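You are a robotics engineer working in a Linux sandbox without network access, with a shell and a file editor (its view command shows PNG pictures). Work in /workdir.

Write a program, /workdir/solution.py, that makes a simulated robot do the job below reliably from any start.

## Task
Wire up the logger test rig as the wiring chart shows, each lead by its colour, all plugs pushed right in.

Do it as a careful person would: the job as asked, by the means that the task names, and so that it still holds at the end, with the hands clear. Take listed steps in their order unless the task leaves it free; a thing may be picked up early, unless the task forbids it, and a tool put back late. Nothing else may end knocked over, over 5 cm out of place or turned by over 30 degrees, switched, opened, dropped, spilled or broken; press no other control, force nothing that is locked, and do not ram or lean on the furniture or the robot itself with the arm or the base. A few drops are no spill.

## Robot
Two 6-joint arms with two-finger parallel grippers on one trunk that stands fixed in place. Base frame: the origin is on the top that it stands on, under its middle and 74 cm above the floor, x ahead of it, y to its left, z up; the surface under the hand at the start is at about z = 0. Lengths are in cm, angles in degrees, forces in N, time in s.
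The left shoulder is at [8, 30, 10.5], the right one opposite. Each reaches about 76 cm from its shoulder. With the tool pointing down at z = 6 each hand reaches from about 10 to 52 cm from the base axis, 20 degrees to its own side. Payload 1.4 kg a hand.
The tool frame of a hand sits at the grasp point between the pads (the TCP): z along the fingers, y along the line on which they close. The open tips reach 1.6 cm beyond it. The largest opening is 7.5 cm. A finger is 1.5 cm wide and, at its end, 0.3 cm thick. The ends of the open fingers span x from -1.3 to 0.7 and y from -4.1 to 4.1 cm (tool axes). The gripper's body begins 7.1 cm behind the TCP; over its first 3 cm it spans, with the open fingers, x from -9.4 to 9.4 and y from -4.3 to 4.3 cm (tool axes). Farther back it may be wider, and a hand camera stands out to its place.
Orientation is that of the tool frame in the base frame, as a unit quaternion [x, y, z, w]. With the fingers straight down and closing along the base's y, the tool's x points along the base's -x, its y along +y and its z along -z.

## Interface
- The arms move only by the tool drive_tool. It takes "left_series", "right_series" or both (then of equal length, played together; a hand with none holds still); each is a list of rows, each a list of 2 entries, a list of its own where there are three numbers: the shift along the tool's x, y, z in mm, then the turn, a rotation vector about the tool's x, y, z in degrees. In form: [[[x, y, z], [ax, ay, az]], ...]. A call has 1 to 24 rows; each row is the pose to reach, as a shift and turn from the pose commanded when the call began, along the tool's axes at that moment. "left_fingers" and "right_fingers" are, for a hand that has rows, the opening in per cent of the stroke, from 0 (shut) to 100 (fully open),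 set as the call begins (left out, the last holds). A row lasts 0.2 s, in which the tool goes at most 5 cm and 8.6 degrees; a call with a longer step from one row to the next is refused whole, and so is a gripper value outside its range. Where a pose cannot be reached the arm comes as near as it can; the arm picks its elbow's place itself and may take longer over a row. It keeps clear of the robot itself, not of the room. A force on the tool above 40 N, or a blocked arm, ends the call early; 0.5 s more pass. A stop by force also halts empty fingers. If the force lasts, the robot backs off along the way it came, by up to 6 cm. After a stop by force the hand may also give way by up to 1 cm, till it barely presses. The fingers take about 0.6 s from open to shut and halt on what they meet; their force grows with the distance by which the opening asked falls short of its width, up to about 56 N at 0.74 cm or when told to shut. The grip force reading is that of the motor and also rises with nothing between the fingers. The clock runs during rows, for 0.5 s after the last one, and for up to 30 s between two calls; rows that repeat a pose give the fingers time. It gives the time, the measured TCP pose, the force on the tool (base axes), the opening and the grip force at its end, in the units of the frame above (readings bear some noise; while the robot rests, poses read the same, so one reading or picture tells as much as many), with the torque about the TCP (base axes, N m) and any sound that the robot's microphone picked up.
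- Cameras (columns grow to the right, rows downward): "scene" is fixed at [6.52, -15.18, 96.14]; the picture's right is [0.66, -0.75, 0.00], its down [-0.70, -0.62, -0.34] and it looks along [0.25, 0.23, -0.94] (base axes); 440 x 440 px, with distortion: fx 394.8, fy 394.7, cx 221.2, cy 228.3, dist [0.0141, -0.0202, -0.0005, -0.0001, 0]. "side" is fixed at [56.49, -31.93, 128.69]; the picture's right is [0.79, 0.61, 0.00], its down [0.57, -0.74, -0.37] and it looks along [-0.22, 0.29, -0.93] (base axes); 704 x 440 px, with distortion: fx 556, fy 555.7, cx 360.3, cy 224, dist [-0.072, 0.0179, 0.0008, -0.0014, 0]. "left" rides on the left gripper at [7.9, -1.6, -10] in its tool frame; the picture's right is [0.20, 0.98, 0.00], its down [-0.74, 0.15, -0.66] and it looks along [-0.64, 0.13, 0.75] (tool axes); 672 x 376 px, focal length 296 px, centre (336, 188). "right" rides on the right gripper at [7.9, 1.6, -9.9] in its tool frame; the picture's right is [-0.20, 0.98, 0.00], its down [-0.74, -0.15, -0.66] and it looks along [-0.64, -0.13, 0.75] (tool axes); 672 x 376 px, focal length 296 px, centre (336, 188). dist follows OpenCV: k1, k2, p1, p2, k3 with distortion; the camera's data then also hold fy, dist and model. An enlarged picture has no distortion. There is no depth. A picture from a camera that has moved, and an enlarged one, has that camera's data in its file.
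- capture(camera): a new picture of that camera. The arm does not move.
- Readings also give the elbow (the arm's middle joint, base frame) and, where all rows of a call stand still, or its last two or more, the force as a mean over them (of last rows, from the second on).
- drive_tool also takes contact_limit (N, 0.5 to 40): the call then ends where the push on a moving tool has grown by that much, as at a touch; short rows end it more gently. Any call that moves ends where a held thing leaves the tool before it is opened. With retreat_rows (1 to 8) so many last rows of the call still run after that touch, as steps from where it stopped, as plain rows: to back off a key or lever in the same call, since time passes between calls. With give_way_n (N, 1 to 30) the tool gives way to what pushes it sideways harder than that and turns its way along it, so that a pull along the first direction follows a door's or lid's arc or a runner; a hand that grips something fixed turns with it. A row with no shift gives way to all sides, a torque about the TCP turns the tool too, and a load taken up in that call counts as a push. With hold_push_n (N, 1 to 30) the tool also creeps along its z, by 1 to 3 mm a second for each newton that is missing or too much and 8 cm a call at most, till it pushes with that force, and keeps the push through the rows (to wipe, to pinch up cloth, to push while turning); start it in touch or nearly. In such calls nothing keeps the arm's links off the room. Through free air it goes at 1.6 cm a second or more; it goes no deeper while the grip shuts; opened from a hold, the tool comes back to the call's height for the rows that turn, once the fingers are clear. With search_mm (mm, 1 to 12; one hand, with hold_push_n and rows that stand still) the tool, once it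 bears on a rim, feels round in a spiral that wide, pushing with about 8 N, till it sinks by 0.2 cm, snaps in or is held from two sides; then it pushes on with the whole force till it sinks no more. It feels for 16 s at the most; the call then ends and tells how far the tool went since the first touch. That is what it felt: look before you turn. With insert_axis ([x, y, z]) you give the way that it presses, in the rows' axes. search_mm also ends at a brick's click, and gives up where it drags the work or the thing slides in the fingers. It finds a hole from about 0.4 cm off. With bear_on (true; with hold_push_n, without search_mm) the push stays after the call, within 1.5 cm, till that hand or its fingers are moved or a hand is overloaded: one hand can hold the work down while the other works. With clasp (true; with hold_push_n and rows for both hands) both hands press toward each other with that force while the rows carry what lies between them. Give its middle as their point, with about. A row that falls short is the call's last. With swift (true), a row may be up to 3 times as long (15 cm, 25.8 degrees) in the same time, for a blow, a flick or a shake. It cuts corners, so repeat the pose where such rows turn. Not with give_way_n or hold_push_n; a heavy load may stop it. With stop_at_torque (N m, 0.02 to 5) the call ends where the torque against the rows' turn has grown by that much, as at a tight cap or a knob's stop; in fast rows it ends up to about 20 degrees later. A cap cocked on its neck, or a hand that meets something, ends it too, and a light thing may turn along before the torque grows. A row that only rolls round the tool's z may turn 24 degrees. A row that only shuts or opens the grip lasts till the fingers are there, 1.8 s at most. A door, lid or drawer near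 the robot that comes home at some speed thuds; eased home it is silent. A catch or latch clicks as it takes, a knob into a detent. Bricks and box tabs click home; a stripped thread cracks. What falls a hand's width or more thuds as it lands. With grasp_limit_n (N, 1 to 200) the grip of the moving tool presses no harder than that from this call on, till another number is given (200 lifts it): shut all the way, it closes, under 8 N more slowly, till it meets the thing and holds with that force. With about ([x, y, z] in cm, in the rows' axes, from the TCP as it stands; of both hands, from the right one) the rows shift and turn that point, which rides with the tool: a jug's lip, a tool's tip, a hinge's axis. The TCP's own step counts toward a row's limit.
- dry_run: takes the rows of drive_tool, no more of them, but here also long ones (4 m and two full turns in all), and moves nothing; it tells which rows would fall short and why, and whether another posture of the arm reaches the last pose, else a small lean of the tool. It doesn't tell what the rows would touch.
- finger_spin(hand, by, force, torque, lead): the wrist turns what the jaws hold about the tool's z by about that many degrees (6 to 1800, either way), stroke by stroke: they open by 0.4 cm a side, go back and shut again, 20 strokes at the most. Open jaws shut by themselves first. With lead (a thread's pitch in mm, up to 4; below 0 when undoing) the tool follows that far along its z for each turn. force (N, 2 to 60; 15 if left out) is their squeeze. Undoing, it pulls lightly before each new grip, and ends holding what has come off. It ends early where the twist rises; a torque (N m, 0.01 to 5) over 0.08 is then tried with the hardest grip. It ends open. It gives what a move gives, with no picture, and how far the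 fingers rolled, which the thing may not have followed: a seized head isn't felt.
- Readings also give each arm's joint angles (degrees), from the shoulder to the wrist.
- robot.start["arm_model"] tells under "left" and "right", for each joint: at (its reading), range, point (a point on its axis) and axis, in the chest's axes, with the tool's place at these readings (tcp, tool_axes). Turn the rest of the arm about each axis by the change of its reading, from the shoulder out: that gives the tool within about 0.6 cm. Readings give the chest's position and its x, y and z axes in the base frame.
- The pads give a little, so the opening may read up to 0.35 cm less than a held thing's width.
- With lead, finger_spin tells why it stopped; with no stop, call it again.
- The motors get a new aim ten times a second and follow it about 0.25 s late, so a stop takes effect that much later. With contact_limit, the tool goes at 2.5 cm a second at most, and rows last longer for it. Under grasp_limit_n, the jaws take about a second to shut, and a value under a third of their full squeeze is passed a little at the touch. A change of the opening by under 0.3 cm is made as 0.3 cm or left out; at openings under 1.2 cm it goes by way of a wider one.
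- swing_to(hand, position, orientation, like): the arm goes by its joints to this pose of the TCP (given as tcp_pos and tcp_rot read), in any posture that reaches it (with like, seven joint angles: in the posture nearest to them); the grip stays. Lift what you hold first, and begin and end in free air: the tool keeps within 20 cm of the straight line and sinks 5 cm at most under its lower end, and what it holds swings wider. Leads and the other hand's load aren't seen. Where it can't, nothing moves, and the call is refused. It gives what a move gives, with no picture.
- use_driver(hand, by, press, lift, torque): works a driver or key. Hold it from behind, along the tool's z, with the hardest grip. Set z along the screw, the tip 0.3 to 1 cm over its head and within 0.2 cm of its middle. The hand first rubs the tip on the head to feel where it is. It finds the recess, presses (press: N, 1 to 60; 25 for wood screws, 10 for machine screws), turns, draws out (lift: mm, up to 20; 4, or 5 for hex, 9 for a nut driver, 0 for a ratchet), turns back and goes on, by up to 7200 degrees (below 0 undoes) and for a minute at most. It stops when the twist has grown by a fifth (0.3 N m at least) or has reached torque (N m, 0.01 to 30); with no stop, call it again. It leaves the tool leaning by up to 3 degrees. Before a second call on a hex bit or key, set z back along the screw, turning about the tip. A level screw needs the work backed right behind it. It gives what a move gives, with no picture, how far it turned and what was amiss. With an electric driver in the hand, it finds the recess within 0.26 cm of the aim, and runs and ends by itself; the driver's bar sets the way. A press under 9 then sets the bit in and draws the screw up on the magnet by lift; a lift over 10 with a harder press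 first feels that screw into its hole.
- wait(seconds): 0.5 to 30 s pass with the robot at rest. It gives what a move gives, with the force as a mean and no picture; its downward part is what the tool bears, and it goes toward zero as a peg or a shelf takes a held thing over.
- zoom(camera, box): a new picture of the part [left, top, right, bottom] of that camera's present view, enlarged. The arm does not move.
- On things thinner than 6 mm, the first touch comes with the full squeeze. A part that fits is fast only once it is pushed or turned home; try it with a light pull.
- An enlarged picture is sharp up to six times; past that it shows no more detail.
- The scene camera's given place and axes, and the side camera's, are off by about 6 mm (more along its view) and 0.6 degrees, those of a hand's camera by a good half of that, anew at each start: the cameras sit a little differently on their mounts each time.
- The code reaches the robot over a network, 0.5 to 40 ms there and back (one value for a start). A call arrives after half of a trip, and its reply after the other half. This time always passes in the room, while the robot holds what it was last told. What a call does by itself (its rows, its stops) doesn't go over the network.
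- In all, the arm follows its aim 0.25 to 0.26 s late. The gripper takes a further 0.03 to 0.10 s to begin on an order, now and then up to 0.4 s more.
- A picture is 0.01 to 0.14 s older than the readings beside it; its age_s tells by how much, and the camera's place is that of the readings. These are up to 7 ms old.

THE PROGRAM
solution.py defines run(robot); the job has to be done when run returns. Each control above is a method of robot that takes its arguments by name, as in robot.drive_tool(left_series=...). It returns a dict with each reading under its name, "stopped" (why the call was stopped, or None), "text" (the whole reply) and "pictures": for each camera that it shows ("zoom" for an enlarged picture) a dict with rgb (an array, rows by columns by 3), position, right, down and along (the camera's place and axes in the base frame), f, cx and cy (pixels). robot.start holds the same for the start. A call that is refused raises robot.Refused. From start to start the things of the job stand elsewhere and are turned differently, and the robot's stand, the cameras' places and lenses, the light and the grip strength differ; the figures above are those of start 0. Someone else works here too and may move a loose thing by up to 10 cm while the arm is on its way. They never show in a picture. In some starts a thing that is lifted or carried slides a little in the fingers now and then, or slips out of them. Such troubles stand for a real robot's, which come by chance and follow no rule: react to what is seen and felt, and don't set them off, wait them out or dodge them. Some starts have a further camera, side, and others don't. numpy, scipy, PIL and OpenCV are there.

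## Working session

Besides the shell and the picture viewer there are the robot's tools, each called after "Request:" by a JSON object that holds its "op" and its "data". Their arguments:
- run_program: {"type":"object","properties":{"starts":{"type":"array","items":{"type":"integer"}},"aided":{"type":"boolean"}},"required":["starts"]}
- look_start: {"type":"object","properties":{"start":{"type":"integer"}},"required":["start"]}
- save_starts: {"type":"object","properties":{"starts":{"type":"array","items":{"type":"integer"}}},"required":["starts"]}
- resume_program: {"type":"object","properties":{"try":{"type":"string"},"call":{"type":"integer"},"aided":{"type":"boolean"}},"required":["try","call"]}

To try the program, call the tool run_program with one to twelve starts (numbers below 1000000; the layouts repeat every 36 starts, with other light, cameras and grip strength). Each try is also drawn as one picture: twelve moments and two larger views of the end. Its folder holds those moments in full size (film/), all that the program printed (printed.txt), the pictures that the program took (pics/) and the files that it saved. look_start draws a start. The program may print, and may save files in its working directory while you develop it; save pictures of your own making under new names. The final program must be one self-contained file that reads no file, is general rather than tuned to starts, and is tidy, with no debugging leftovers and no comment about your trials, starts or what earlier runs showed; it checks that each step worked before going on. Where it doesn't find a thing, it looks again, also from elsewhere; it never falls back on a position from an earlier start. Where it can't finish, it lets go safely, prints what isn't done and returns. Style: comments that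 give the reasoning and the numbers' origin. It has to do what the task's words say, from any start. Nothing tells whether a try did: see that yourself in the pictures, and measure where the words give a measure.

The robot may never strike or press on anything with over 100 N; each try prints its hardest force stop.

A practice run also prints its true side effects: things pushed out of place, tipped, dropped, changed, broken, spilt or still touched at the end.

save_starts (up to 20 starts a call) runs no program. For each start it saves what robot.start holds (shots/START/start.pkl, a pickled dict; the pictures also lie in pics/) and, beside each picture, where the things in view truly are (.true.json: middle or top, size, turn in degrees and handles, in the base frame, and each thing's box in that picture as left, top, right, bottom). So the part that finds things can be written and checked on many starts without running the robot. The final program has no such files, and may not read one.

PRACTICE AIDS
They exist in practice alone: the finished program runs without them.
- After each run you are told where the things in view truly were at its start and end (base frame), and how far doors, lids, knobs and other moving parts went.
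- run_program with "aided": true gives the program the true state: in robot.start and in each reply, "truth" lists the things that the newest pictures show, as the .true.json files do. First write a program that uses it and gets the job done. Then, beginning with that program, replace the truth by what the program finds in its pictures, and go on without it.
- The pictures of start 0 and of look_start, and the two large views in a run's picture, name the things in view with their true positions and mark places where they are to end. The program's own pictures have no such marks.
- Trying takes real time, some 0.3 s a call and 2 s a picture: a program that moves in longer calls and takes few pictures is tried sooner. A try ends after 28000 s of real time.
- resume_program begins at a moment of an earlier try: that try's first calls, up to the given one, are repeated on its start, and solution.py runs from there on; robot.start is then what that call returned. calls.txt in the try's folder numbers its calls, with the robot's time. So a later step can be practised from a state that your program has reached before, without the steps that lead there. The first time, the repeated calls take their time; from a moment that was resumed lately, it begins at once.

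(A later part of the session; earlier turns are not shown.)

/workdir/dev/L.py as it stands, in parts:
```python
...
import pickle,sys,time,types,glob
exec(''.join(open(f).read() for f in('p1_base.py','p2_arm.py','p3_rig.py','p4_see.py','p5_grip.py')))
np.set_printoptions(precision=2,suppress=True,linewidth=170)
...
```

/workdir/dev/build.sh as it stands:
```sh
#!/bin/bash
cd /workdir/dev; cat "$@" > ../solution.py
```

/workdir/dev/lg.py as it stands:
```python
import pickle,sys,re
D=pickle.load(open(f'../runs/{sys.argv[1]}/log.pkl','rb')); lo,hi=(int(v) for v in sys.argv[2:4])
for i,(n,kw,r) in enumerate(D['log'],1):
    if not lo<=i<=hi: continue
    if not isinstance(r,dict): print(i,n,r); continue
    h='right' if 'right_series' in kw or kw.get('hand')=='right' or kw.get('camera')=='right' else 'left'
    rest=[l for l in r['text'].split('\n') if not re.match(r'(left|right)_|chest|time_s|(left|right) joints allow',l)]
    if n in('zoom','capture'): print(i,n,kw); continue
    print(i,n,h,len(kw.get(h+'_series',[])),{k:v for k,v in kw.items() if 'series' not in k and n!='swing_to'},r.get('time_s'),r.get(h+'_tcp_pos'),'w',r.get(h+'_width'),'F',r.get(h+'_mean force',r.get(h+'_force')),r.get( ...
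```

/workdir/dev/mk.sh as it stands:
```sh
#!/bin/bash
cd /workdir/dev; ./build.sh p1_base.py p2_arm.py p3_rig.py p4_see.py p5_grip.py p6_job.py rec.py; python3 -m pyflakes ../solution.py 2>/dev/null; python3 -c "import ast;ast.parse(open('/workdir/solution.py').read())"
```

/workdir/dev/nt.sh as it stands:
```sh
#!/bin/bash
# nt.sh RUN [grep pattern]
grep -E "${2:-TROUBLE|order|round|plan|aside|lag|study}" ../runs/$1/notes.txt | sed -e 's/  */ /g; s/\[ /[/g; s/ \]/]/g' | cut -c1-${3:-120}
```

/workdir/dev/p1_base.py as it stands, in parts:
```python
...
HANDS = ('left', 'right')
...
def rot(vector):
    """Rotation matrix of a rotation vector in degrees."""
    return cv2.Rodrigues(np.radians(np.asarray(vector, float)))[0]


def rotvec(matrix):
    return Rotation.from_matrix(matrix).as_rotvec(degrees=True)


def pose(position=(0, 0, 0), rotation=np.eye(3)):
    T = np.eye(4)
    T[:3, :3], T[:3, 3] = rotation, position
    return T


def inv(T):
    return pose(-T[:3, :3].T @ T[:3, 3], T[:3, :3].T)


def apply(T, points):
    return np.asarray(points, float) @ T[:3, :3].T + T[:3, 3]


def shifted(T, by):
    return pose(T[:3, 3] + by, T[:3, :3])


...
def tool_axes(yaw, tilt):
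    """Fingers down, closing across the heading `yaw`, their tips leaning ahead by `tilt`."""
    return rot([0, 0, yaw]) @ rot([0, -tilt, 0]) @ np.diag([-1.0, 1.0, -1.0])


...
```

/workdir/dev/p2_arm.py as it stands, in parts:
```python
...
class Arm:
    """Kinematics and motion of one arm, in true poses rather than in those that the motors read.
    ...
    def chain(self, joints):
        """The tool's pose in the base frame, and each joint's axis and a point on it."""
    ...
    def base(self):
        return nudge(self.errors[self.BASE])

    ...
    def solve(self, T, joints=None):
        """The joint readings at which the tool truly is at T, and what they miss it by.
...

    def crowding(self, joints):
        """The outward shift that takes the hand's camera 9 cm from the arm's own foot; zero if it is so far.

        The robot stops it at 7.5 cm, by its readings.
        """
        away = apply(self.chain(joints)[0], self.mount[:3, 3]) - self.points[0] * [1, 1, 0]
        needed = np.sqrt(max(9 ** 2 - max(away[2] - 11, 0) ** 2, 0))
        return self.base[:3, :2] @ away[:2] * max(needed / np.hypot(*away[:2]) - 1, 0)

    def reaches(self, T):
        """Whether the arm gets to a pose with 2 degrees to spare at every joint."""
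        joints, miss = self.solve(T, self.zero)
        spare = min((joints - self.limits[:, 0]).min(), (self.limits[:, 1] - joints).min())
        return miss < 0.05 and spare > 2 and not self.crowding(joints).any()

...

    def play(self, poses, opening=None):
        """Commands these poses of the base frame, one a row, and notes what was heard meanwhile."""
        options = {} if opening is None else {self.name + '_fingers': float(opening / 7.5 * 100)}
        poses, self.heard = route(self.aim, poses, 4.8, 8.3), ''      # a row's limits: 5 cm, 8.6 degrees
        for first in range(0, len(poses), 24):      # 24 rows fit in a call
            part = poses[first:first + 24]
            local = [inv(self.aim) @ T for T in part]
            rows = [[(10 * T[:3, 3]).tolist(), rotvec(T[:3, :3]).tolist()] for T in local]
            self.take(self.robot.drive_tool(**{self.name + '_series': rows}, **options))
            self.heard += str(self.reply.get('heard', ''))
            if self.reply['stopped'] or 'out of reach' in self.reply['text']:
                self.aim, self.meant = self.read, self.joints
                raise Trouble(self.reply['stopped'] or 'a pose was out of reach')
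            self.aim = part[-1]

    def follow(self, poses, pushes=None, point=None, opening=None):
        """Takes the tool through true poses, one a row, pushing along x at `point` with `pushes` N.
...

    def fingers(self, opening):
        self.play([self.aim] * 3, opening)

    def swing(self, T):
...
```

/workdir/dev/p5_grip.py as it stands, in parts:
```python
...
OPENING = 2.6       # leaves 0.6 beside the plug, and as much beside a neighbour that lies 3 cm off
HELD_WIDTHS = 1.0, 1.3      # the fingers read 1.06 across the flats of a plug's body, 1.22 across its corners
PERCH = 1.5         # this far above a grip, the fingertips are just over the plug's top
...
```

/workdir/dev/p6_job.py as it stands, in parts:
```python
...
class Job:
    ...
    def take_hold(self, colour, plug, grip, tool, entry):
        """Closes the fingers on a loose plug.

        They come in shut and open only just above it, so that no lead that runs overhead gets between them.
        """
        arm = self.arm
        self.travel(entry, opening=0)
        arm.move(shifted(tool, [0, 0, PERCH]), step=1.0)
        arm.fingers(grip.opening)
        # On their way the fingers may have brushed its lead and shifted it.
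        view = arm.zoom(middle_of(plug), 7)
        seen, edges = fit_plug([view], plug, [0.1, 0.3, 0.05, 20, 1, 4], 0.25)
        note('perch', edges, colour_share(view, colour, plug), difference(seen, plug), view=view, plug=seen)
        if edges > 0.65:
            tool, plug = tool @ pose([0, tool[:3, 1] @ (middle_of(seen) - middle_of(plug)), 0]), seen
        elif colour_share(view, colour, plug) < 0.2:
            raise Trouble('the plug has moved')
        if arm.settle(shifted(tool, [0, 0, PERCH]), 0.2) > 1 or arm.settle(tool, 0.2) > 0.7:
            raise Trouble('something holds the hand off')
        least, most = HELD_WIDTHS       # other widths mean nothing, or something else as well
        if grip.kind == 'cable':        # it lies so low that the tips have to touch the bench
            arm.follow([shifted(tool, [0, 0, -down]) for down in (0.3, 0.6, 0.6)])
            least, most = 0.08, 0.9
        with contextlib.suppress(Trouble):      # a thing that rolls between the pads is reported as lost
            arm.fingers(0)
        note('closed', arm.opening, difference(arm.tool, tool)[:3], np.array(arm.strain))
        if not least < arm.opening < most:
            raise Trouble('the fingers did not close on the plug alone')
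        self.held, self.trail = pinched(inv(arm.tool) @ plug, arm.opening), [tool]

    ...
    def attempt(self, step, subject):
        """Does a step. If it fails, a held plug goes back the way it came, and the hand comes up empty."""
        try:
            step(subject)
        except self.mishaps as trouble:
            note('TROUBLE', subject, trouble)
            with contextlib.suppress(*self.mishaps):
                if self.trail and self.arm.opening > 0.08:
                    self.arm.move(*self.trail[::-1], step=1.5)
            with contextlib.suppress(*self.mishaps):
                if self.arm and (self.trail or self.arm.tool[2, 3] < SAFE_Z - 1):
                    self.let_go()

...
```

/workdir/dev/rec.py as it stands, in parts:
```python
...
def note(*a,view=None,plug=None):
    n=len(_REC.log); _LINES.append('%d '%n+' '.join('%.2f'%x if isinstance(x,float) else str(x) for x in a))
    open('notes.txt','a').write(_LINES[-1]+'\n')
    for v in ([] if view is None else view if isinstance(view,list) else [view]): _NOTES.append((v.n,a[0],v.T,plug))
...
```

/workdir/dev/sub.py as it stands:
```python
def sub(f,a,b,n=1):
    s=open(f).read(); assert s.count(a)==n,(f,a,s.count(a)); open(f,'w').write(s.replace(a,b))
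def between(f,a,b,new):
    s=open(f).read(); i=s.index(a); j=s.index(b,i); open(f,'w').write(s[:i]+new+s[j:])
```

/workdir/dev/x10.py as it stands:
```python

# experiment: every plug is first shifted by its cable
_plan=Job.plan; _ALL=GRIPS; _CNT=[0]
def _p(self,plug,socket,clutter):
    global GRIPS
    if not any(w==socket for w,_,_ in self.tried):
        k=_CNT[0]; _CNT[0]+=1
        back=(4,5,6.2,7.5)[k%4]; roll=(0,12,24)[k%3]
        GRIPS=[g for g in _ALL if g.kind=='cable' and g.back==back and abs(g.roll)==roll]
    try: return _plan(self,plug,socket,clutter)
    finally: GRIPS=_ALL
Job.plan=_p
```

Request:
{"op": "run_program", "data": {"starts": [26], "aided": true}}

```text
start 26: the program ran to its end; ended at 1502 s after 1397 calls; force stops 0; side effects: none; picture: runs/022_start26/film.png
truly, at the start (base frame, cm): red patch lead middle [25.3, 16.6, 0.3]; red patch plug middle [35.3, 19.7, 0.6], turned -85.0 degrees; red patch plug middle [35.8, 15.7, 0.6], turned -85.0 degrees; black patch lead middle [22.6, 2.0, 0.3]; black patch plug middle [33.1, 1.2, 0.6], turned -105.0 degrees; black patch plug middle [32.0, -2.7, 0.6], turned -105.0 degrees; blue patch lead middle [37.3, 25.4, 0.3]; blue patch plug middle [44.3, 33.2, 0.6], turned -53.0 degrees; blue patch plug middle [46.7, 30.0, 0.6], turned -53.0 degrees; yellow patch lead middle [22.3, 13.1, 0.4]; yellow patch plug middle [32.7, 10.6, 0.6], turned -109.0 degrees; yellow patch plug middle [31.0, 8.0, 0.6], turned -111.0 degrees; green patch lead middle [24.3, -31.3, 0.3]; green patch plug middle [33.0, -25.4, 0.6], turned -66.0 degrees; green patch plug middle [34.6, -29.0, 0.6], turned -66.0 degrees; orange patch lead middle [23.9, -10.1, 0.3]
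truly, at the end (base frame, cm): red patch lead middle [31.2, 13.2, 2.7]; red patch plug middle [40.1, 21.7, 4.6], turned -91.0 degrees; red patch plug middle [39.8, 3.3, 4.6], turned -91.0 degrees; black patch lead middle [32.7, 9.1, 3.0]; black patch plug middle [39.7, -0.1, 4.6], turned -91.0 degrees; black patch plug middle [40.0, 18.3, 4.6], turned -90.0 degrees; blue patch lead middle [31.6, 4.7, 3.2]; blue patch plug middle [39.7, -3.5, 4.6], turned -91.0 degrees; blue patch plug middle [39.9, 12.5, 4.6], turned -91.0 degrees; yellow patch lead middle [30.7, 2.5, 2.6]; yellow patch plug middle [39.9, 9.1, 4.6], turned -91.0 degrees; yellow patch plug middle [39.6, -6.9, 4.6], turned -91.0 degrees; green patch lead middle [30.4, -19.1, 2.6]; green patch plug middle [39.6, -10.3, 4.6], turned -90.0 degrees; green patch plug middle [39.3, -26.3, 4.6], turned -91.0 degrees; orange patch lead middle [30.3, -17.0, 2.8]
All 14 plugs are right in.
```

```bash
cd /workdir/dev; ./nt.sh 022_start26 "plan.*cable|TROUBLE|closed 0|aside|round" 130 | head -70
```

```text
46 plan RECEIVER PPS right cable [20. 4. 0. 0. 2.05] 0 cost 1.60 1.60
54 closed 0.51 [0.08 0.03 -0.19] 0
54 aside [-11.42 -13.4 0.6] 0.00 0.40
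130 plan LOGGER PPS right cable [35. 5. 0. 12. 2.05] 0 cost 2.39 3.05
139 closed 0.04 [-0.05 0. -0.33] 0
139 TROUBLE white the fingers did not close on the plug alone
208 plan LOGGER RX right cable [20. 6.2 0. 24. 2.05] 0 cost 2.10 2.10
217 closed 0.00 [-0.18 -0.01 -0.38] 0
217 TROUBLE orange the fingers did not close on the plug alone
289 plan LOGGER TX right cable [35. 7.5 45. 0. 3.46] -2 cost 3.89 4.36
298 closed 0.04 [0.1 0. -0.34] 0
298 TROUBLE green the fingers did not close on the plug alone
371 plan RECEIVER RX right cable [35. 4. 0. -12. 1.4] 0 cost 3.81 7.13
384 closed 0.00 [-0.1 -0.3 -0.4] [-0.1 0.83 0.16 0.45 0.1 0.09]
384 TROUBLE green the fingers did not close on the plug alone
401 plan RECEIVER RX right cable [35. 7.5 0. -12. 1.4] 0 cost 2.65 3.02
412 closed 0.00 [0.1 -0.06 -0.34] [-0.11 0.27 -0.24 0.14 -0.14 0.09]
412 TROUBLE green the fingers did not close on the plug alone
429 plan RECEIVER RX right cable [35. 6.2 0. -12. 2.05] 2 cost 3.50 4.25
437 closed 0.08 [0.14 0.02 -0.31] 0
437 TROUBLE green the fingers did not close on the plug alone
457 plan RECEIVER RX right cable [35. 6.2 0. -12. 2.05] 0 cost 5.00 3.47
465 closed 0.08 [0.17 -0.01 -0.4] 0
465 TROUBLE green the fingers did not close on the plug alone
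485 plan RECEIVER RX right cable [35. 7.5 0. -12. 2.05] 0 cost 6.40 2.91
493 closed 0.11 [0.07 0.04 -0.34] 0
493 aside [-4.45 -17.09 0.6] 0.00 0.62
562 plan RECEIVER TX right cable [35. 5. -45. 24. 2.81] 0 cost 2.45 3.97
570 closed 0.00 [0.06 0.11 -0.52] 0
570 TROUBLE orange the fingers did not close on the plug alone
638 plan LOGGER SCL left cable [0. 6.2 -22. 0. 2.8] 0 cost 2.00 2.69
646 closed 0.11 [0.07 -0.09 -0.09] 0
646 aside [-10.19 11.81 0.6] 0.00 0.45
730 plan SENSOR SCL right cable [20. 7.5 0. 12. 2.05] 0 cost 2.10 2.10
739 closed 0.10 [0.04 0.04 -0.41] 0
739 aside [-11.22 16.28 0.6] 0.00 0.22
822 plan SUPPLY PWR left cable [0. 4. -45. 24. 3.46] 0 cost 3.30 3.72
834 closed 0.00 [0.49 0.4 0.47] [-0.27 1.26 1.66 -1.96 -0.73 0.18]
834 TROUBLE red the fingers did not close on the plug alone
903 plan LOGGER PWR left cable [35. 5. 0. 0. 2.05] 0 cost 3.11 3.29
911 closed 0.15 [0.02 -0.08 -0.23] 0
911 aside [-5.41 19.84 0.6] 0.00 0.40
983 plan LOGGER GND left cable [20. 6.2 0. 12. 2.05] 0 cost 1.90 1.90
995 closed 0.15 [-0.05 -0.17 -0.18] [0.06 -0.14 0.12 0.1 -0.1 0.04]
995 aside [-11. 8.05 0.6] 0.00 0.23
1025 closed 0.99 [0. 0.03 0.16] 0
1025 TROUBLE black the fingers did not close on the plug alone
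1101 plan SUPPLY GND left cable [35. 7.5 0. -24. 1.4] -2 cost 4.87 6.04
1111 closed 0.00 [0.14 -0.21 -0.16] 0
1111 TROUBLE black the fingers did not close on the plug alone
1183 plan SENSOR SDA left cable [0. 4. 45. 0. 3.46] 0 cost 3.50 3.50
1195 closed 0.44 [-0.05 0.1 -0.24] [-0.14 0.54 0.54 -0.31 1.24 -0.07]
1195 aside [8.23 38.34 0.6] 0.00 0.61
1278 plan LOGGER SDA left cable [35. 5. 0. 12. 2.05] 0 cost 4.22 4.54
1286 closed 0.00 [0.15 -0.05 -0.34] 0
1286 TROUBLE blue the fingers did not close on the plug alone
1396 round 14
```

```bash
cd /workdir/dev; python3 - <<'E'
from sub import *
sub('p2_arm.py','''    def play(self, poses, opening=None):
        """Commands these poses of the base frame, one a row, and notes what was heard meanwhile."""
        options = {} if opening is None else {self.name + '_fingers': float(opening / 7.5 * 100)}
''','''    def play(self, poses, opening=None, squeeze=200):
        """Commands these poses of the base frame, one a row, and notes what was heard meanwhile."""
        options = {} if opening is None else {self.name + '_fingers': float(opening / 7.5 * 100), 'grasp_limit_n': squeeze}
''')
sub('p2_arm.py','''    def fingers(self, opening):
        self.play([self.aim] * 3, opening)
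''','''    def fingers(self, opening, squeeze=200):
        """Sets the opening (cm) and the hardest squeeze (N); 200 means no limit."""
        self.play([self.aim] * 3, opening, squeeze)
''')
between('p6_job.py','        least, most = HELD_WIDTHS  ','        note(\'closed\'','''        squeeze, least, most = 200, *HELD_WIDTHS        # other widths mean nothing, or something else as well
        if grip.kind == 'cable':        # it lies so low that the tips have to touch the bench; held gently, it reads 0.3
            arm.follow([shifted(tool, [0, 0, -down]) for down in (0.3, 0.6, 0.6)])
            squeeze, least, most = 12, 0.1, 0.9
        with contextlib.suppress(Trouble):      # a thing that rolls between the pads is reported as lost
            arm.fingers(0, squeeze)
''')
sub('p6_job.py',"note('closed', arm.opening,","note('closed', arm.opening, (arm.reply['stopped'] or '')[30:50],")
sub('p6_job.py',"if self.trail and self.arm.opening > 0.08:","if self.trail and self.arm.opening > 0.1:")
sub('p5_grip.py',"HELD_WIDTHS = 1.0, 1.3 ","HELD_WIDTHS = 0.93, 1.3")
E
./build.sh p1_base.py p2_arm.py p3_rig.py p4_see.py p5_grip.py p6_job.py x10.py rec.py; grep -n "HELD_WIDTHS =" p5_grip.py
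```

```text
8:HELD_WIDTHS = 0.93, 1.3     # the fingers read 1.06 across the flats of a plug's body, 1.22 across its corners
```

Request:
{"op": "run_program", "data": {"starts": [3], "aided": true}}

```text
start 3: the program ran to its end; ended at 1363 s after 1312 calls; force stops 0; side effects: none; picture: runs/023_start3/film.png
truly, at the start (base frame, cm): red patch lead middle [15.6, 13.5, 0.3]; red patch plug middle [25.3, 17.4, 0.6], turned -79.0 degrees; red patch plug middle [26.1, 13.4, 0.6], turned -79.0 degrees; black patch lead middle [26.1, -2.7, 0.3]; black patch plug middle [35.9, 1.1, 0.6], turned -80.0 degrees; black patch plug middle [36.6, -2.8, 0.6], turned -80.0 degrees; blue patch lead middle [23.2, 29.4, 0.3]; blue patch plug middle [33.3, 26.4, 0.6], turned -118.0 degrees; blue patch plug middle [31.4, 22.9, 0.6], turned -118.0 degrees; yellow patch lead middle [24.4, 10.6, 0.3]; yellow patch plug middle [35.1, 12.1, 0.6], turned -112.0 degrees; yellow patch plug middle [33.6, 8.4, 0.6], turned -112.0 degrees; green patch lead middle [17.8, -26.6, 0.3]; green patch plug middle [27.5, -22.5, 0.6], turned -78.0 degrees; green patch plug middle [28.3, -26.4, 0.6], turned -78.0 degrees; orange patch lead middle [23.4, -10.6, 0.3]
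truly, at the end (base frame, cm): red patch lead middle [31.6, 15.8, 2.9]; red patch plug middle [40.4, 24.8, 4.6], turned -89.0 degrees; red patch plug middle [40.6, 6.4, 4.6], turned -90.0 degrees; black patch lead middle [31.7, 11.7, 2.4]; black patch plug middle [40.5, 21.4, 4.6], turned -89.0 degrees; black patch plug middle [40.6, 3.0, 4.6], turned -90.0 degrees; blue patch lead middle [32.0, 7.9, 3.6]; blue patch plug middle [40.6, -0.4, 4.6], turned -90.0 degrees; blue patch plug middle [40.5, 15.6, 4.6], turned -89.0 degrees; yellow patch lead middle [31.5, 3.4, 2.3]; yellow patch plug middle [40.5, 12.2, 4.6], turned -90.0 degrees; yellow patch plug middle [40.6, -3.8, 4.6], turned -90.0 degrees; green patch lead middle [31.3, -15.2, 2.9]; green patch plug middle [40.7, -7.2, 4.6], turned -89.0 degrees; green patch plug middle [40.8, -23.2, 4.6], turned -90.0 degrees; orange patch lead middle [30.9, -15.4, 2.5]
All 14 plugs are right in.
```

```bash
cd /workdir/dev; ./nt.sh 023_start3 "plan.*cable|TROUBLE|closed 0|round" 130 | head -60
```

```text
47 plan SUPPLY GND left cable [20. 4. 0. 0. 2.05] 0 cost 1.60 1.60
55 closed 0.62 [0.08 -0.04 -0.13] 0
76 plan LOGGER SCL left cable [20. 5. 0. 12. 2.05] 8 cost 1.80 1.80
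84 closed 0.29 [0.19 -0.29 -0.19] 0
174 plan SENSOR SCL right cable [20. 6.2 0. 24. 2.05] 6 cost 2.10 2.10
184 closed 0.24 [0.06 0.06 -0.33] 0
318 plan LOGGER PWR left cable [0. 7.5 0. 0. 2.05] 0 cost 2.10 2.87
326 closed 0.19 [0.06 -0.04 -0.15] 0
346 plan SENSOR SDA left cable [20. 4. 0. 12. 2.05] 2 cost 3.32 3.32
354 closed 0.58 [-0.05 -0.15 -0.18] 0
430 plan SUPPLY PWR left cable [35. 5. 0. -24. 1.4] 0 cost 3.28 5.26
438 closed 0.14 [0.06 -0.13 -0.44] 0
441 TROUBLE red a pose was out of reach
585 plan LOGGER GND left cable [35. 6.2 0. 0. 2.05] 0 cost 1.80 1.80
594 closed 0.14 [0.12 -0.09 -0.21] 0
672 plan LOGGER SDA left cable [35. 7.5 22. -12. 2.8] 0 cost 4.15 4.21
680 closed 0.03 [0.1 0.06 -0.25] 0
680 TROUBLE blue the fingers did not close on the plug alone
755 plan LOGGER PPS right cable [20. 4. 0. -24. 2.05] -2 cost 1.90 2.05
763 TROUBLE white the fingers did not close on the plug alone
834 plan RECEIVER TX right cable [35. 5. 45. 0. 3.46] 0 cost 2.63 3.24
843 closed 0.16 [0.19 0.05 -0.29] 0
915 plan LOGGER RX right cable [20. 6.2 0. 12. 2.05] 0 cost 1.90 1.90
923 closed 0.29 [0.21 0.06 -0.33] 0
997 plan LOGGER TX right cable [35. 7.5 0. -24. 2.05] -2 cost 2.30 2.30
999 TROUBLE green a pose was out of reach
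1018 TROUBLE green a pose was out of reach
1120 plan RECEIVER RX right cable [20. 4. 0. 0. 2.05] 0 cost 1.60 1.60
1128 closed 0.62 [0.11 -0.01 -0.31] 0
1151 plan RECEIVER PPS right cable [20. 5. 0. 12. 2.05] -6 cost 1.80 1.80
1159 closed 0.29 [0.16 -0.01 -0.38] 0
1311 round 14
```

```bash
cd /workdir/dev; python3 lg.py 023_start3 439 444 j | cut -c1-400; python3 lg.py 023_start3 997 1001 j | cut -c1-400;  python3 lg.py 023_start3 1014 1021 j | cut -c1-400; ./nt.sh 023_start3 "^(43[0-9]|44[0-9]|76[0-3]|99[0-9]|10[01][0-9]) " 150; python3 -c "
import pickle; D=pickle.load(open('../runs/023_start3/log.pkl','rb')); print(D['start']['arm_model']['left']['range'])"
```

```text
439 drive_tool left 2 {} 477.8 [21.19, 17.56, 2.13] w 0.14 F [0.0, 0.0, -1.4] [39.6, -49.6, 0.0, 163.9, 28.1, 102.7, 55.6]  
440 drive_tool left 3 {} 478.9 [19.68, 19.3, 2.28] w 0.14 F [-1.1, -1.1, 0.3] [31.9, -60.6, 0.0, 165.6, 35.3, 94.4, 45.2]  
441 drive_tool left 3 {} 479.6 [19.68, 19.3, 2.27] w 0.14 F [-1.1, -0.7, -0.8] [31.9, -60.6, 0.0, 165.7, 35.3, 94.4, 45.3]  ["left hand out of reach, approached as far as the arm can: row 1 (row 1: the arm would meet the robot's body; short by 1.2 cm and 3.0 degrees)"]
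442 drive_tool left 5 {} 481.1 [20.87, 17.72, 1.22] w 0.14 F [0.6, 0.6, 0.7] [39.7, -48.5, 0.0, 165.2, 26.9, 102.4, 55.4]  
443 drive_tool left 3 {'left_fingers': 30.66666666666667, 'grasp_limit_n': 200} 482.5 [21.18, 17.1, 1.63] w 2.34 F [-0.01, 0.11, 1.89] [39.7, -48.7, 0.0, 165.2, 25.4, 101.6, 55.6]  
444 drive_tool left 6 {} 484.2 [17.85, 18.55, 5.15] w 2.35 F [0.2, 0.9, -1.6] [45.8, -61.7, 0.0, 158.3, 47.2, 104.7, 60.4]  
997 zoom {'camera': 'right', 'box': [143, 50, 351, 166]}
998 drive_tool right 9 {'right_fingers': 0.0, 'grasp_limit_n': 200} 1052.5 [16.04, -22.61, 11.19] w 0.0 F [0.4, 1.1, 0.9] [72.7, -29.6, 0.0, 132.8, 82.4, 129.0, 63.9]  
999 drive_tool right 10 {} 1054.8 [20.0, -22.5, 4.18] w 0.0 F [0.4, 0.0, -0.3] [59.3, -25.6, 0.0, 147.2, 53.2, 129.9, 47.1]  ["right hand out of reach, approached as far as the arm can: row 9 (row 9: the arm would meet the robot's body; short by 0.6 cm and 0.0 degrees)"]
1000 drive_tool right 3 {'right_fingers': 30.66666666666667, 'grasp_limit_n': 200} 1056.2 [20.06, -22.52, 4.1] w 2.3 F [-0.52, -0.09, 0.49] [59.0, -25.3, 0.0, 147.2, 53.0, 129.9, 46.7]  
1001 drive_tool right 6 {} 1057.9 [16.92, -21.4, 7.49] w 2.3 F [0.6, -1.7, 0.1] [71.1, -24.5, 0.0, 138.8, 71.1, 129.3, 61.9]  
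1014 drive_tool right 6 {'right_fingers': 100.0, 'grasp_limit_n': 200} 1067.1 [23.04, -13.34, 15.15] w 7.5 F [-0.7, -0.4, -1.2] [39.6, -5.1, 0.0, 102.7, 76.7, 92.8, 39.6]  
1015 capture {'camera': 'right'}
1016 zoom {'camera': 'right', 'box': [143, 51, 352, 168]}
1017 drive_tool right 9 {'right_fingers': 0.0, 'grasp_limit_n': 200} 1070.5 [26.28, -23.12, 11.6] w 0.0 F [0.7, 0.0, 0.6] [3.9, -46.4, 0.0, 144.1, 38.8, 72.1, 5.0]  
1018 drive_tool right 9 {} 1071.8 [26.29, -23.05, 8.48] w 0.0 F [-0.3, -1.4, 0.6] [3.8, -47.1, 0.0, 151.6, 31.6, 71.7, 5.1]  ["right hand out of reach, approached as far as the arm can: row 4 (row 4: the arm would meet the robot's body; short by 0.7 cm and 0.0 degrees)"]
1019 drive_tool right 3 {'right_fingers': 30.66666666666667, 'grasp_limit_n': 200} 1073.2 [26.3, -23.09, 8.33] w 2.3 F [-0.11, -0.38, 0.67] [3.9, -47.1, 0.0, 152.0, 31.3, 72.0, 5.5]  
1020 drive_tool right 6 {} 1073.9 [26.3, -23.09, 8.33] w 2.3 F [0.3, 0.0, -0.5] [3.9, -47.1, 0.0, 152.0, 31.3, 72.0, 5.5]  ["right hand out of reach, approached as far as the arm can: row 1 (row 1: the arm would meet the robot's body; short by 1.3 cm and 1.0 degrees)"]
1021 drive_tool right 6 {} 1075.6 [27.31, -23.11, 12.22] w 2.3 F [-1.2, 1.9, -0.9] [3.3, -43.5, 0.0, 142.1, 37.7, 71.4, 5.1]  
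430 study red [-16.5 21.25 0.61] 10.73 0.02 0.75 1.00
430 way 0.02 [0. 0. 0.] [-0.62 0.3 1.]
430 plan SUPPLY PWR left cable [35. 5. 0. -24. 1.4] 0 cost 3.28 5.26
434 perch 0.88 0.87 [-0.19 -0.07 -0.19 -0.4 0.61 -0.56]
438 closed 0.14 [0.06 -0.13 -0.44] 0
438 aside [-19.5 24.25 0.6] 0.00 0.38
441 TROUBLE red a pose was out of reach
447 find red [(1.52, [-15.7, 22.2]), (1.49, [-14.6, 14.6])]
763 closed 1.09 [0.16 0.12 -0.19] 0
763 TROUBLE white the fingers did not close on the plug alone
997 study green [-14.56 -18.63 0.58] 11.93 0.02 0.92 1.00
997 way 0.00 [0. 0. 0.] [-0.55 -0.04 1.]
997 plan LOGGER TX right cable [35. 7.5 0. -24. 2.05] -2 cost 2.30 2.30
999 TROUBLE green a pose was out of reach
1004 find green [(1.57, [-13.3, -18.4]), (1.55, [-12.5, -22.3]), (1.19, [-17.3, -47.5]), (0.94, [-22.1, -45.3])]
1016 study green [-14.57 -18.63 0.56] 11.86 0.02 0.88 1.00
1016 way 0.03 [0. 0. 0.] [0. 0. 1.]
1016 plan LOGGER TX right plugging [42. 1.8 0. 16. 2.05] 0 cost 1.41 2.87
1018 TROUBLE green a pose was out of reach
[[-148.0, 173.0], [-88.0, 118.0], [0.0, 0.0], [2.0, 175.0], [-88.0, 88.0], [2.0, 178.0], [-118.0, 118.0]]
```

```bash
cd /workdir/dev; cat > x11.py <<'E'

def run(robot):
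    import pickle
    rng=np.random.default_rng(0); out=[]
    for name in HANDS:
        arm=Arm(robot,name,set()); arm.errors=np.zeros(21); n=0
        while n<350:
            T=pose([rng.uniform(14,31),arm.side*rng.uniform(12,42),rng.uniform(1.5,13)],rot([0,0,rng.uniform(-60,60)])@rot([rng.uniform(-24,24),0,0])@tool_axes(0,rng.uniform(5,45)))
            j,miss=arm.solve(T,arm.zero)
            if miss>0.05 or min((j-arm.limits[:,0]).min(),(arm.limits[:,1]-j).min())<2: continue
            c=apply(T,arm.mount[:3,3])-arm.points[0]*[1,1,0]
            if not 5<np.hypot(np.hypot(*c[:2]),max(c[2]-11,0))<16: continue
            L=inv(arm.aim)@T
            r=robot.dry_run(**{name+'_series':[[(10*L[:3,3]).tolist(),rotvec(L[:3,:3]).tolist()]]})
            if n<4: print(r)
            out.append((name,T,j,r['text'])); n+=1
    pickle.dump((robot.start,out),open('dry.pkl','wb'))
E
./build.sh p1_base.py p2_arm.py p3_rig.py p4_see.py x11.py
```

```text
(no output)
```

Request:
{"op": "run_program", "data": {"starts": [3], "aided": true}}

```text
start 3: the program ran to its end; ended at 7 s after 700 calls; force stops 0; side effects: none; picture: runs/024_start3/film.png
truly, at the start (base frame, cm): red patch lead middle [15.6, 13.5, 0.3]; red patch plug middle [25.3, 17.4, 0.6], turned -79.0 degrees; red patch plug middle [26.1, 13.4, 0.6], turned -79.0 degrees; black patch lead middle [26.1, -2.7, 0.3]; black patch plug middle [35.9, 1.1, 0.6], turned -80.0 degrees; black patch plug middle [36.6, -2.8, 0.6], turned -80.0 degrees; blue patch lead middle [23.2, 29.4, 0.3]; blue patch plug middle [33.3, 26.4, 0.6], turned -118.0 degrees; blue patch plug middle [31.4, 22.9, 0.6], turned -118.0 degrees; yellow patch lead middle [24.4, 10.6, 0.3]; yellow patch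 plug middle [35.1, 12.1, 0.6], turned -112.0 degrees; yellow patch plug middle [33.6, 8.4, 0.6], turned -112.0 degrees; green patch lead middle [17.8, -26.6, 0.3]; green patch plug middle [27.5, -22.5, 0.6], turned -78.0 degrees; green patch plug middle [28.3, -26.4, 0.6], turned -78.0 degrees; orange patch lead middle [23.4, -10.6, 0.3]
truly, at the end (base frame, cm): red patch lead middle [15.6, 13.5, 0.3]; red patch plug middle [25.3, 17.4, 0.6], turned -79.0 degrees; red patch plug middle [26.1, 13.4, 0.6], turned -79.0 degrees; black patch lead middle [26.1, -2.7, 0.3]; black patch plug middle [35.9, 1.1, 0.6], turned -80.0 degrees; black patch plug middle [36.6, -2.8, 0.6], turned -80.0 degrees; blue patch lead middle [23.2, 29.4, 0.3]; blue patch plug middle [33.3, 26.4, 0.6], turned -118.0 degrees; blue patch plug middle [31.4, 22.9, 0.6], turned -118.0 degrees; yellow patch lead middle [24.4, 10.6, 0.3]; yellow patch plug middle [35.1, 12.1, 0.6], turned -112.0 degrees; yellow patch plug middle [33.6, 8.4, 0.6], turned -112.0 degrees; green patch lead middle [17.8, -26.6, 0.3]; green patch plug middle [27.5, -22.5, 0.6], turned -78.0 degrees; green patch plug middle [28.3, -26.4, 0.6], turned -78.0 degrees; orange patch lead middle [23.4, -10.6, 0.3]
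 0.6], [31.2, -7.8, 0.6]], 'top_z': 0.6}], 'pictures': {}}
{'stopped': None, 'text': 'every row is in reach', 'every row is in reach': '', 'truth': [{'name': 'red patch lead', 'centre': [15.6, 13.5, 0.3], 'corners': [[9.2, 14.1, 0.2], [9.8, 10.5, 0.2], [23.8, 13.0, 0.6], [23.1, 17.0, 0.6]], 'top_z': 0.6}, {'name': 'red patch plug', 'centre': [25.3, 17.4, 0.6], 'size': [1.4, 1.2, 4.9], 'yaw': -79.0, 'tilt': 90, 'foot_top_z': [0.0, 1.2]}, {'name': 'red patch plug', 'centre': [26.1, 13.4, 0.6], 'size': [1.4, 1.2, 4.9], 'yaw': -79.0, 'tilt': 90, 'foot_top_z': [0.0, 1.2]}, {'name': 'black patch lead', 'centre': [26.1, -2.7, 0.3], 'corners': [[19.2, -2.7, 0.2], [20.3, -5.8, 0.2], [34.4, -3.2, 0.6], [33.7, 0.7, 0.6]], 'top_z': 0.6}, {'name': 'black patch plug', 'centre': [35.9, 1.1, 0.6], 'size': [1.4, 1.2, 4.9], 'yaw': -80.0, 'tilt': 90, 'foot_top_z': [0.0, 1.2]}, {'name': 'black patch plug', 'centre': [36.6, -2.8, 0.6], 'size': [1.4, 1.2, 4.9], 'yaw': -80.0, 'tilt': 90, 'foot_top_z': [0.0, 1.2]}, {'name': 'blue patch lead', 'centre': [23.2, 29.4, 0.3], 'corners': [[16.6, 31.0, 0.2], [29.4, 23.9, 0.6], [31.3, 27.5, 0.6], [17.7, 33.7, 0.2]], 'top_z': 0.6}, {'name': 'blue patch plug', 'centre': [33.3, 26.4, 0.6], 'size': [1.4, 1.2, 4.9], 'yaw': -118.0, 'tilt': 90, 'foot_top_z': [0.0, 1.2]}, {'name': 'blue patch plug', 'centre': [31.4, 22.9, 0.6], 'size': [1.4, 1.2, 4.9], 'yaw': -118.0, 'tilt': 90, 'foot_top_z': [0.0, 1.2]}, {'name': 'yellow patch lead', 'centre': [24.4, 10.6, 0.3], 'corners': [[17.9, 10.7, 0.2], [18.2, 7.8, 0.2], [31.5, 9.2, 0.6], [33.0, 12.9, 0.6]], 'top_z': 0.6}, {'name': 'yellow patch plug', 'centre': [35.1, 12.1, 0.6], 'size': [1.4, 1.2, 4.9], 'yaw': -112.0, 'tilt': 90, 'foot_top_z': [0.0, 1.2]}, {'name': 'yellow patch plug', 'centre': [33.6, 8.4, 0.6], 'size':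 [1.4, 1.2, 4.9], 'yaw': -112.0, 'tilt': 90, 'foot_top_z': [0.0, 1.2]}, {'name': 'green patch lead', 'centre': [17.8, -26.6, 0.3], 'corners': [[10.9, -26.8, 0.2], [12.1, -29.9, 0.2], [26.1, -26.9, 0.6], [25.3, -22.9, 0.6]], 'top_z': 0.6}, {'name': 'green patch plug', 'centre': [27.5, -22.5, 0.6], 'size': [1.4, 1.2, 4.9], 'yaw': -78.0, 'tilt': 90, 'foot_top_z': [0.0, 1.2]}, {'name': 'green patch plug', 'centre': [28.3, -26.4, 0.6], 'size': [1.4, 1.2, 4.9], 'yaw': -78.0, 'tilt': 90, 'foot_top_z': [0.0, 1.2]}, {'name': 'orange patch lead', 'centre': [23.4, -10.6, 0.3], 'corners': [[17.1, -9.3, 0.2], [17.5, -12.8, 0.2], [31.6, -11.8, 0.6], [31.2, -7.8, 0.6]], 'top_z': 0.6}], 'pictures': {}}
```

```bash
cd /workdir/dev; cat > t_dry.py <<'E'
import pickle,types,re,collections
exec(''.join(open(f).read() for f in('p1_base.py','p2_arm.py','p3_rig.py','p4_see.py')))
np.set_printoptions(precision=2,suppress=True,linewidth=170)
start,out=pickle.load(open('../runs/024_start3/dry.pkl','rb')); rb=types.SimpleNamespace(start=start)
A={n:Arm(rb,n,set()) for n in HANDS}
print(collections.Counter(re.sub(r'[\d.]+','#',t)[:110] for *_,t in out).most_common(6))
X=[];y=[]
for n,T,j,t in out:
    a=A[n]; c=apply(T,a.mount[:3,3])-a.points[0]*[1,1,0]
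    M=np.diag([1,a.side,1,1.]); X.append((M@pose(-a.points[0]*[1,1,0])@T@M,j*[a.side,1,1,1,1,1],np.hypot(np.hypot(*c[:2]),max(c[2]-11,0)),c)); y.append('every row' not in t)
y=np.array(y); d=np.array([x[2] for x in X])
for lo in range(5,16): m=(d>=lo)&(d<lo+1); print(lo,m.sum(),y[m].sum())
for x,b,o in zip(X,y,out):
    if b and x[2]>8.7: print(o[0],x[0][:3,3],'cam',x[3],'d %.1f'%x[2],np.round(o[2]),re.findall(r'short by [\d.]+ cm',o[3])[:1])
pickle.dump((X,y),open('dryxy.pkl','wb')); print(A['left'].points,A['left'].mount[:3,3],A['right'].mount[:3,3])
E
python3 t_dry.py | head -70
```

```text
[('every row is in reach', 508), ("left hand would fall short: row # (row #: the arm would meet the robot's body; short by # cm and # degrees; no", 92), ("right hand would fall short: row # (row #: the arm would meet the robot's body; short by # cm and # degrees; n", 91), ("right hand would fall short: row # (row #: the arm would meet the robot's body; short by # cm and # degrees; a", 5), ("left hand would fall short: row # (row #: the arm would meet the robot's body; short by # cm and # degrees; an", 4)]
5 36 36
6 38 36
7 57 44
8 63 25
9 59 10
10 76 12
11 81 14
12 71 5
13 75 4
14 81 2
15 63 4
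left [ 9.43  6.98 10.55] cam [-0.58  8.01 18.38] d 10.9 [ -9. -49. 139.  73.  99. -42.] ['short by 1.0 cm']
left [8.69 3.96 8.57] cam [ 1.08  9.51 17.16] d 11.4 [  0. -51. 142.  77.  91. -57.] ['short by 3.6 cm']
left [ 8.17 -7.05  2.4 ] cam [ -2.95 -11.67   6.61] d 12.0 [ 70. -58. 159.  68. 123.  89.] ['short by 3.9 cm']
left [11.01 -6.36  2.22] cam [  1.05 -10.78   8.84] d 10.8 [ 17. -63. 161.  53.  91.  47.] ['short by 0.9 cm']
left [ 9.58 -0.64  3.77] cam [ 0.55 -9.51  5.28] d 9.5 [ 65. -48. 157.  82. 133. 106.] ['short by 3.5 cm']
left [19.6   7.27  8.14] cam [ 7.25  5.15 10.48] d 8.9 [-29. -42. 147.  38.  73. -22.] ['short by 1.1 cm']
left [12.94  5.7   4.66] cam [ 3.6  13.9   7.51] d 14.4 [ -53.  -35.  149.   68.   52. -108.] ['short by 0.4 cm']
left [10.91 -3.16  5.61] cam [  3.04 -11.73  10.83] d 12.1 [ 34. -46. 148.  69. 116.  72.] ['short by 1.8 cm']
left [ 8.06 -2.49  5.79] cam [  0.57 -11.78  10.27] d 11.8 [ 56. -55. 150.  85. 122. 104.] ['short by 4.9 cm']
left [ 8.83  1.68 12.64] cam [ 0.07  7.64 19.74] d 11.6 [  7. -54. 133.  82.  89. -47.] ['short by 1.7 cm']
left [8.82 1.69 1.64] cam [ 2.28 11.28  6.92] d 11.5 [-37. -14. 147.  70.  62. -90.] ['short by 3.1 cm']
left [10.02 -6.69  7.34] cam [  0.56 -10.48  15.  ] d 11.2 [ 26. -46. 144.  66.  95.  44.] ['short by 0.5 cm']
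left [9.37 5.5  8.08] cam [-0.33  9.72 15.2 ] d 10.6 [ -0. -63. 148.  72.  97. -54.] ['short by 3.9 cm']
left [11.73  3.74  3.58] cam [1.36 9.94 7.68] d 10.0 [-39. -49. 154.  63.  60. -79.] ['short by 2.0 cm']
left [11.67 -3.65  4.7 ] cam [  3.4  -12.13   9.42] d 12.6 [ 36. -68. 157.  66. 118.  81.] ['short by 3.1 cm']
left [ 9.61 -7.71  3.65] cam [  0.85 -15.29   8.99] d 15.3 [ 54. -28. 146.  66. 116.  83.] ['short by 1.2 cm']
left [ 8.28 10.98  1.65] cam [-1.88  9.15  9.15] d 9.3 [-56. -28. 150.  52.  76. -52.] ['short by 7.7 cm']
left [9.51 3.86 6.61] cam [ 1.16 11.35 12.67] d 11.5 [-36. -41. 143.  77.  67. -85.] ['short by 3.1 cm']
left [ 8.19 -5.68  4.09] cam [ -3.16 -10.66   7.09] d 11.1 [ 73. -29. 148.  74. 126.  84.] ['short by 2.2 cm']
left [10.41  7.49  6.17] cam [-1.   11.82  9.86] d 11.9 [-58. -63. 153.  69.  59. -95.] ['short by 3.7 cm']
left [15.56 11.99  9.17] cam [ 3.99  7.71 12.4 ] d 8.8 [-51. -39. 141.  48.  67. -31.] ['short by 0.5 cm']
left [11.79 -4.85  7.87] cam [  1.45 -11.73  10.76] d 11.8 [ 54. -60. 149.  71. 128.  82.] ['short by 1.8 cm']
left [ 8.78 -4.55  5.5 ] cam [ -0.83 -10.57  11.33] d 10.6 [ 39. -55. 150.  70. 110.  64.] ['short by 2.9 cm']
left [  8.99 -16.74   2.5 ] cam [ -1.84 -11.2    6.32] d 11.4 [ 80. -26. 150.  37. 118.  32.] ['short by 1.0 cm']
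left [10.71  3.66  7.77] cam [ 1.89  8.35 15.71] d 9.8 [-10. -43. 141.  70.  84. -52.] ['short by 1.1 cm']
left [11.11 -8.6   6.19] cam [  3.66 -14.77  14.49] d 15.6 [ 29. -41. 145.  63.  97.  67.] ['short by 0.3 cm']
left [ 9.54 -0.86 11.02] cam [ 1.63  5.87 18.43] d 9.6 [ 22. -50. 136.  77.  91. -37.] ['short by 1.2 cm']
left [ 8.04  0.04 10.19] cam [ 0.24  6.23 18.16] d 9.5 [-14. -37. 134.  84.  72. -51.] ['short by 0.5 cm']
left [ 9.75 -3.37 11.58] cam [  4.71 -13.05  18.16] d 15.6 [ 28. -47. 134.  85. 110.  87.] ['short by 1.2 cm']
right [18.5   8.12  2.09] cam [ 5.96 -7.03  4.3 ] d 9.2 [-17. -49. 166.  21.  91. -31.] ['short by 1.0 cm']
right [ 9.52  2.21 10.68] cam [ 2.55 -8.47 19.37] d 12.2 [  7. -46. 136.  80.  90. -53.] ['short by 1.7 cm']
right [10.05  4.3   2.75] cam [ 1.47 -9.69 10.55] d 9.8 [-28. -31. 148.  63.  74. -63.] ['short by 1.6 cm']
right [ 16.63 -15.39   2.96] cam [ 4.88 11.19  5.73] d 12.2 [ 58. -26. 151.  24. 116.  17.] ['short by 1.2 cm']
right [9.6  5.14 6.6 ] cam [-1.92 -9.98  9.27] d 10.2 [ -74.  -64.  152.   83.   49. -115.] ['short by 4.7 cm']
right [13.93  5.34  2.43] cam [  2.4  -10.56   4.23] d 10.8 [-50. -54. 162.  52.  51. -83.] ['short by 3.0 cm']
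right [ 9.38 -0.18  6.98] cam [ 3.22  9.74 12.81] d 10.4 [ 11. -62. 148.  74. 109.  64.] ['short by 3.3 cm']
right [8.98 1.76 4.04] cam [ 4.58 -9.86 12.88] d 11.0 [-16. -15. 140.  73.  74. -66.] ['short by 1.4 cm']
right [9.7  8.86 8.26] cam [-0.24 -9.6  16.26] d 10.9 [-20. -47. 144.  66.  95. -51.] ['short by 1.2 cm']
right [12.87  0.04  4.44] cam [ 7.29 10.89  8.03] d 13.1 [ 27. -42. 151.  65. 125.  81.] ['short by 1.3 cm']
right [ 8.75 -1.89  3.47] cam [ 0.88 11.86  4.95] d 11.9 [ 59. -17. 148.  78. 127. 102.] ['short by 3.3 cm']
right [13.59 -1.77  5.11] cam [ 5.43 -7.62  8.05] d 9.4 [-20. -46. 151.  62.  54. -75.] ['short by 0.5 cm']
right [20.12 -6.79 10.51] cam [ 8.59  1.63 12.45] d 8.9 [ 18. -46. 144.  39.  85. -16.] ['short by 0.4 cm']
right [ 9.89 -1.45  1.94] cam [ 5.38  9.84 10.46] d 11.2 [  8. -27. 149.  61. 101.  51.] ['short by 0.9 cm']
right [ 9.78  4.8  11.92] cam [ 1.02 -0.18 20.01] d 9.1 [-13. -38. 131.  77.  98.  -3.] ['short by 0.5 cm']
right [17.71 -7.88  2.38] cam [ 5.57 10.29  5.56] d 11.7 [ 26. -50. 163.  27. 100.  34.] ['short by 0.6 cm']
right [ 8.6  -4.82  7.1 ] cam [-2.49  9.09 11.78] d 9.5 [ 21. -81. 153.  71.  96.  48.] ['short by 4.0 cm']
right [9.45 6.73 6.44] cam [-2.81 -9.97  7.99] d 10.4 [ -84.  -47.  150.   82.   46. -114.] ['short by 3.8 cm']
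right [12.28 -7.49  9.27] cam [ 1.78 13.44 13.48] d 13.8 [ 48. -58. 146.  65. 118.  76.] ['short by 0.9 cm']
right [8.55 9.18 8.97] cam [-4.12 -9.51 10.66] d 10.4 [ -89.  -51.  146.   80.   47. -103.] ['short by 2.8 cm']
right [10.   -5.41  2.84] cam [ 1.34 14.67  4.44] d 14.7 [ 66. -16. 147.  73. 128. 107.] ['short by 2.5 cm']
right [11.42 -2.44  4.32] cam [ 4.05 12.66  6.45] d 13.3 [ 49. -24. 146.  73. 129.  94.] ['short by 1.4 cm']
right [ 9.37 -7.27  4.41] cam [ 2.48 14.84 12.06] d 15.1 [ 43. -67. 157.  69. 108. 100.] ['short by 5.2 cm']
right [19.02  9.22  8.19] cam [ 8.1  -3.6  11.73] d 8.9 [-14. -37. 144.  39. 103.  -8.] ['short by 0.3 cm']
right [ 8.41 -8.45  8.58] cam [-1.77 12.65 15.07] d 13.4 [ 50. -49. 142.  71. 107.  68.] ['short by 1.7 cm']
right [12.23 -1.82  8.34] cam [ 3.31  8.98 14.04] d 10.0 [ -3. -64. 148.  63.  91.  41.] ['short by 1.4 cm']
[[ 6.   30.    6.43]
 [ 8.   29.98 10.52]
 [19.3  29.89 34.38]
```

```bash
cd /workdir/dev; cat > t_dry2.py <<'E'
import pickle,numpy as np
from scipy.optimize import minimize
np.set_printoptions(precision=2,suppress=True,linewidth=170)
X,y=pickle.load(open('dryxy.pkl','rb')); T=np.array([x[0] for x in X])
def gap(p,k):
    g=[]
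    for s in p[1:].reshape(k,4):
        c=T[:,:3,:3]@s[:3]+T[:,:3,3]
        g.append(np.hypot(np.hypot(c[:,0],c[:,1]),np.maximum(c[:,2]-p[0],0))-s[3])
    return np.min(g,0)
for init in ([11,7.9,0,-10,8,0,0,-8,10],[11,7.9,-2,-10,8,7.9,2,-10,8,0,0,-8,10],[11,7.9,0,-10,8,0,0,-6,9,3,0,-13,9]):
    k=len(init)//4; p0=np.array(init,float)
    r=minimize(lambda p:np.logaddexp(0,gap(p,k)*np.where(y,1,-1)/0.3).sum()+0.02*((p-p0)**2).sum(),p0,method='BFGS')
    g=gap(r.x,k); print(r.x[0],r.x[1:].reshape(k,4).tolist().__repr__()[:0],r.x[1:].reshape(k,4),'wrong',((g<0)!=y).sum(),'worst missed',np.sort(g[y])[-6:],'free within 1',((g<1)&~y).sum())
E
python3 t_dry2.py
```

```text
10.55975019363449  [[  8.16  -2.03 -10.86   8.28]
 [ -6.05  -0.21  -5.69  15.  ]] wrong 31 worst missed [0.86 1.43 1.99 3.17 3.37 3.61] free within 1 78
10.410584947043427  [[  3.35  -2.04 -12.93   9.39]
 [  8.67  -1.96 -10.5    7.96]
 [ -5.93  -0.24  -5.55  14.97]] wrong 34 worst missed [0.6  1.41 2.01 2.26 3.22 3.66] free within 1 80
10.439735379278737  [[  8.3   -2.09 -10.61   8.2 ]
 [ -6.24  -0.17  -5.56  15.15]
 [  2.9   -0.05 -15.68   7.39]] wrong 33 worst missed [0.87 1.39 1.64 1.91 3.25 3.71] free within 1 74
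```

```bash
cd /workdir/dev; python3 - <<'E'
from sub import *
between('p2_arm.py','    def crowding(','    def reaches(','''    def crowding(self, joints):
        """The outward shift that keeps the hand off the arm's own foot, which is 10.5 high; mostly zero.

        The robot stops where the camera comes within 8.3 cm of it or the fingers' root within 15
        (mapped with dry_run). Both get 1.2 cm more here.
        """
        away = apply(self.chain(joints)[0], [self.mount[:3, 3], [-6, 0, -5.6]]) - self.points[0] * [1, 1, 0]
        needed = np.sqrt(np.maximum(np.square([9.5, 16.2]) - np.maximum(away[:, 2] - 10.5, 0) ** 2, 0))
        shares = np.maximum(needed / np.hypot(away[:, 0], away[:, 1]) - 1, 0)
        return self.base[:3, :2] @ (shares @ away[:, :2])

''')
sub('p6_job.py',"squeeze, least, most = 12, 0.1, 0.9","squeeze, least, most = 12, 0.06, 0.9")
sub('p6_job.py',"held gently, it reads 0.3","held gently, it reads 0.2")
sub('p6_job.py',"if self.trail and self.arm.opening > 0.1:","if self.trail and self.arm.opening > 0.06:")
E
cat > t_dry3.py <<'E'
import pickle,types
exec(''.join(open(f).read() for f in('p1_base.py','p2_arm.py','p3_rig.py','p4_see.py')))
np.set_printoptions(precision=2,suppress=True,linewidth=170)
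start,out=pickle.load(open('../runs/024_start3/dry.pkl','rb')); rb=types.SimpleNamespace(start=start)
A={n:Arm(rb,n,set()) for n in HANDS}
R=np.array([(A[n].crowding(j).any(),'every row' not in t) for n,T,j,t in out]); print('missed',(~R[:,0]&R[:,1]).sum(),'needless',(R[:,0]&~R[:,1]).sum())
for n,T,j,t in out:
    if not A[n].crowding(j).any() and 'every row' not in t: print(n,T[:3,3],np.round(j))
for n,j in (('left',[31.9,-60.6,165.7,35.3,94.4,45.3]),('right',[59.3,-25.6,147.2,53.2,129.9,47.1]),('right',[3.8,-47.1,151.6,31.6,71.7,5.1]),('left',[11.0,-35.9,155.2,27.2,95.6,4.2])): print(A[n].crowding(np.array(j)))
E
python3 t_dry3.py
```

```text
missed 4 needless 86
left [14.99 13.26  2.5 ] [ 80. -26. 150.  37. 118.  32.]
right [ 22.63 -14.61   2.96] [ 58. -26. 151.  24. 116.  17.]
right [ 15.78 -34.8   11.92] [-13. -38. 131.  77.  98.  -3.]
right [ 23.71 -22.12   2.38] [ 26. -50. 163.  27. 100.  34.]
[0. 0. 0.]
[0. 0. 0.]
[0.1  0.06 0.  ]
[ 0.6  -0.26  0.  ]
```

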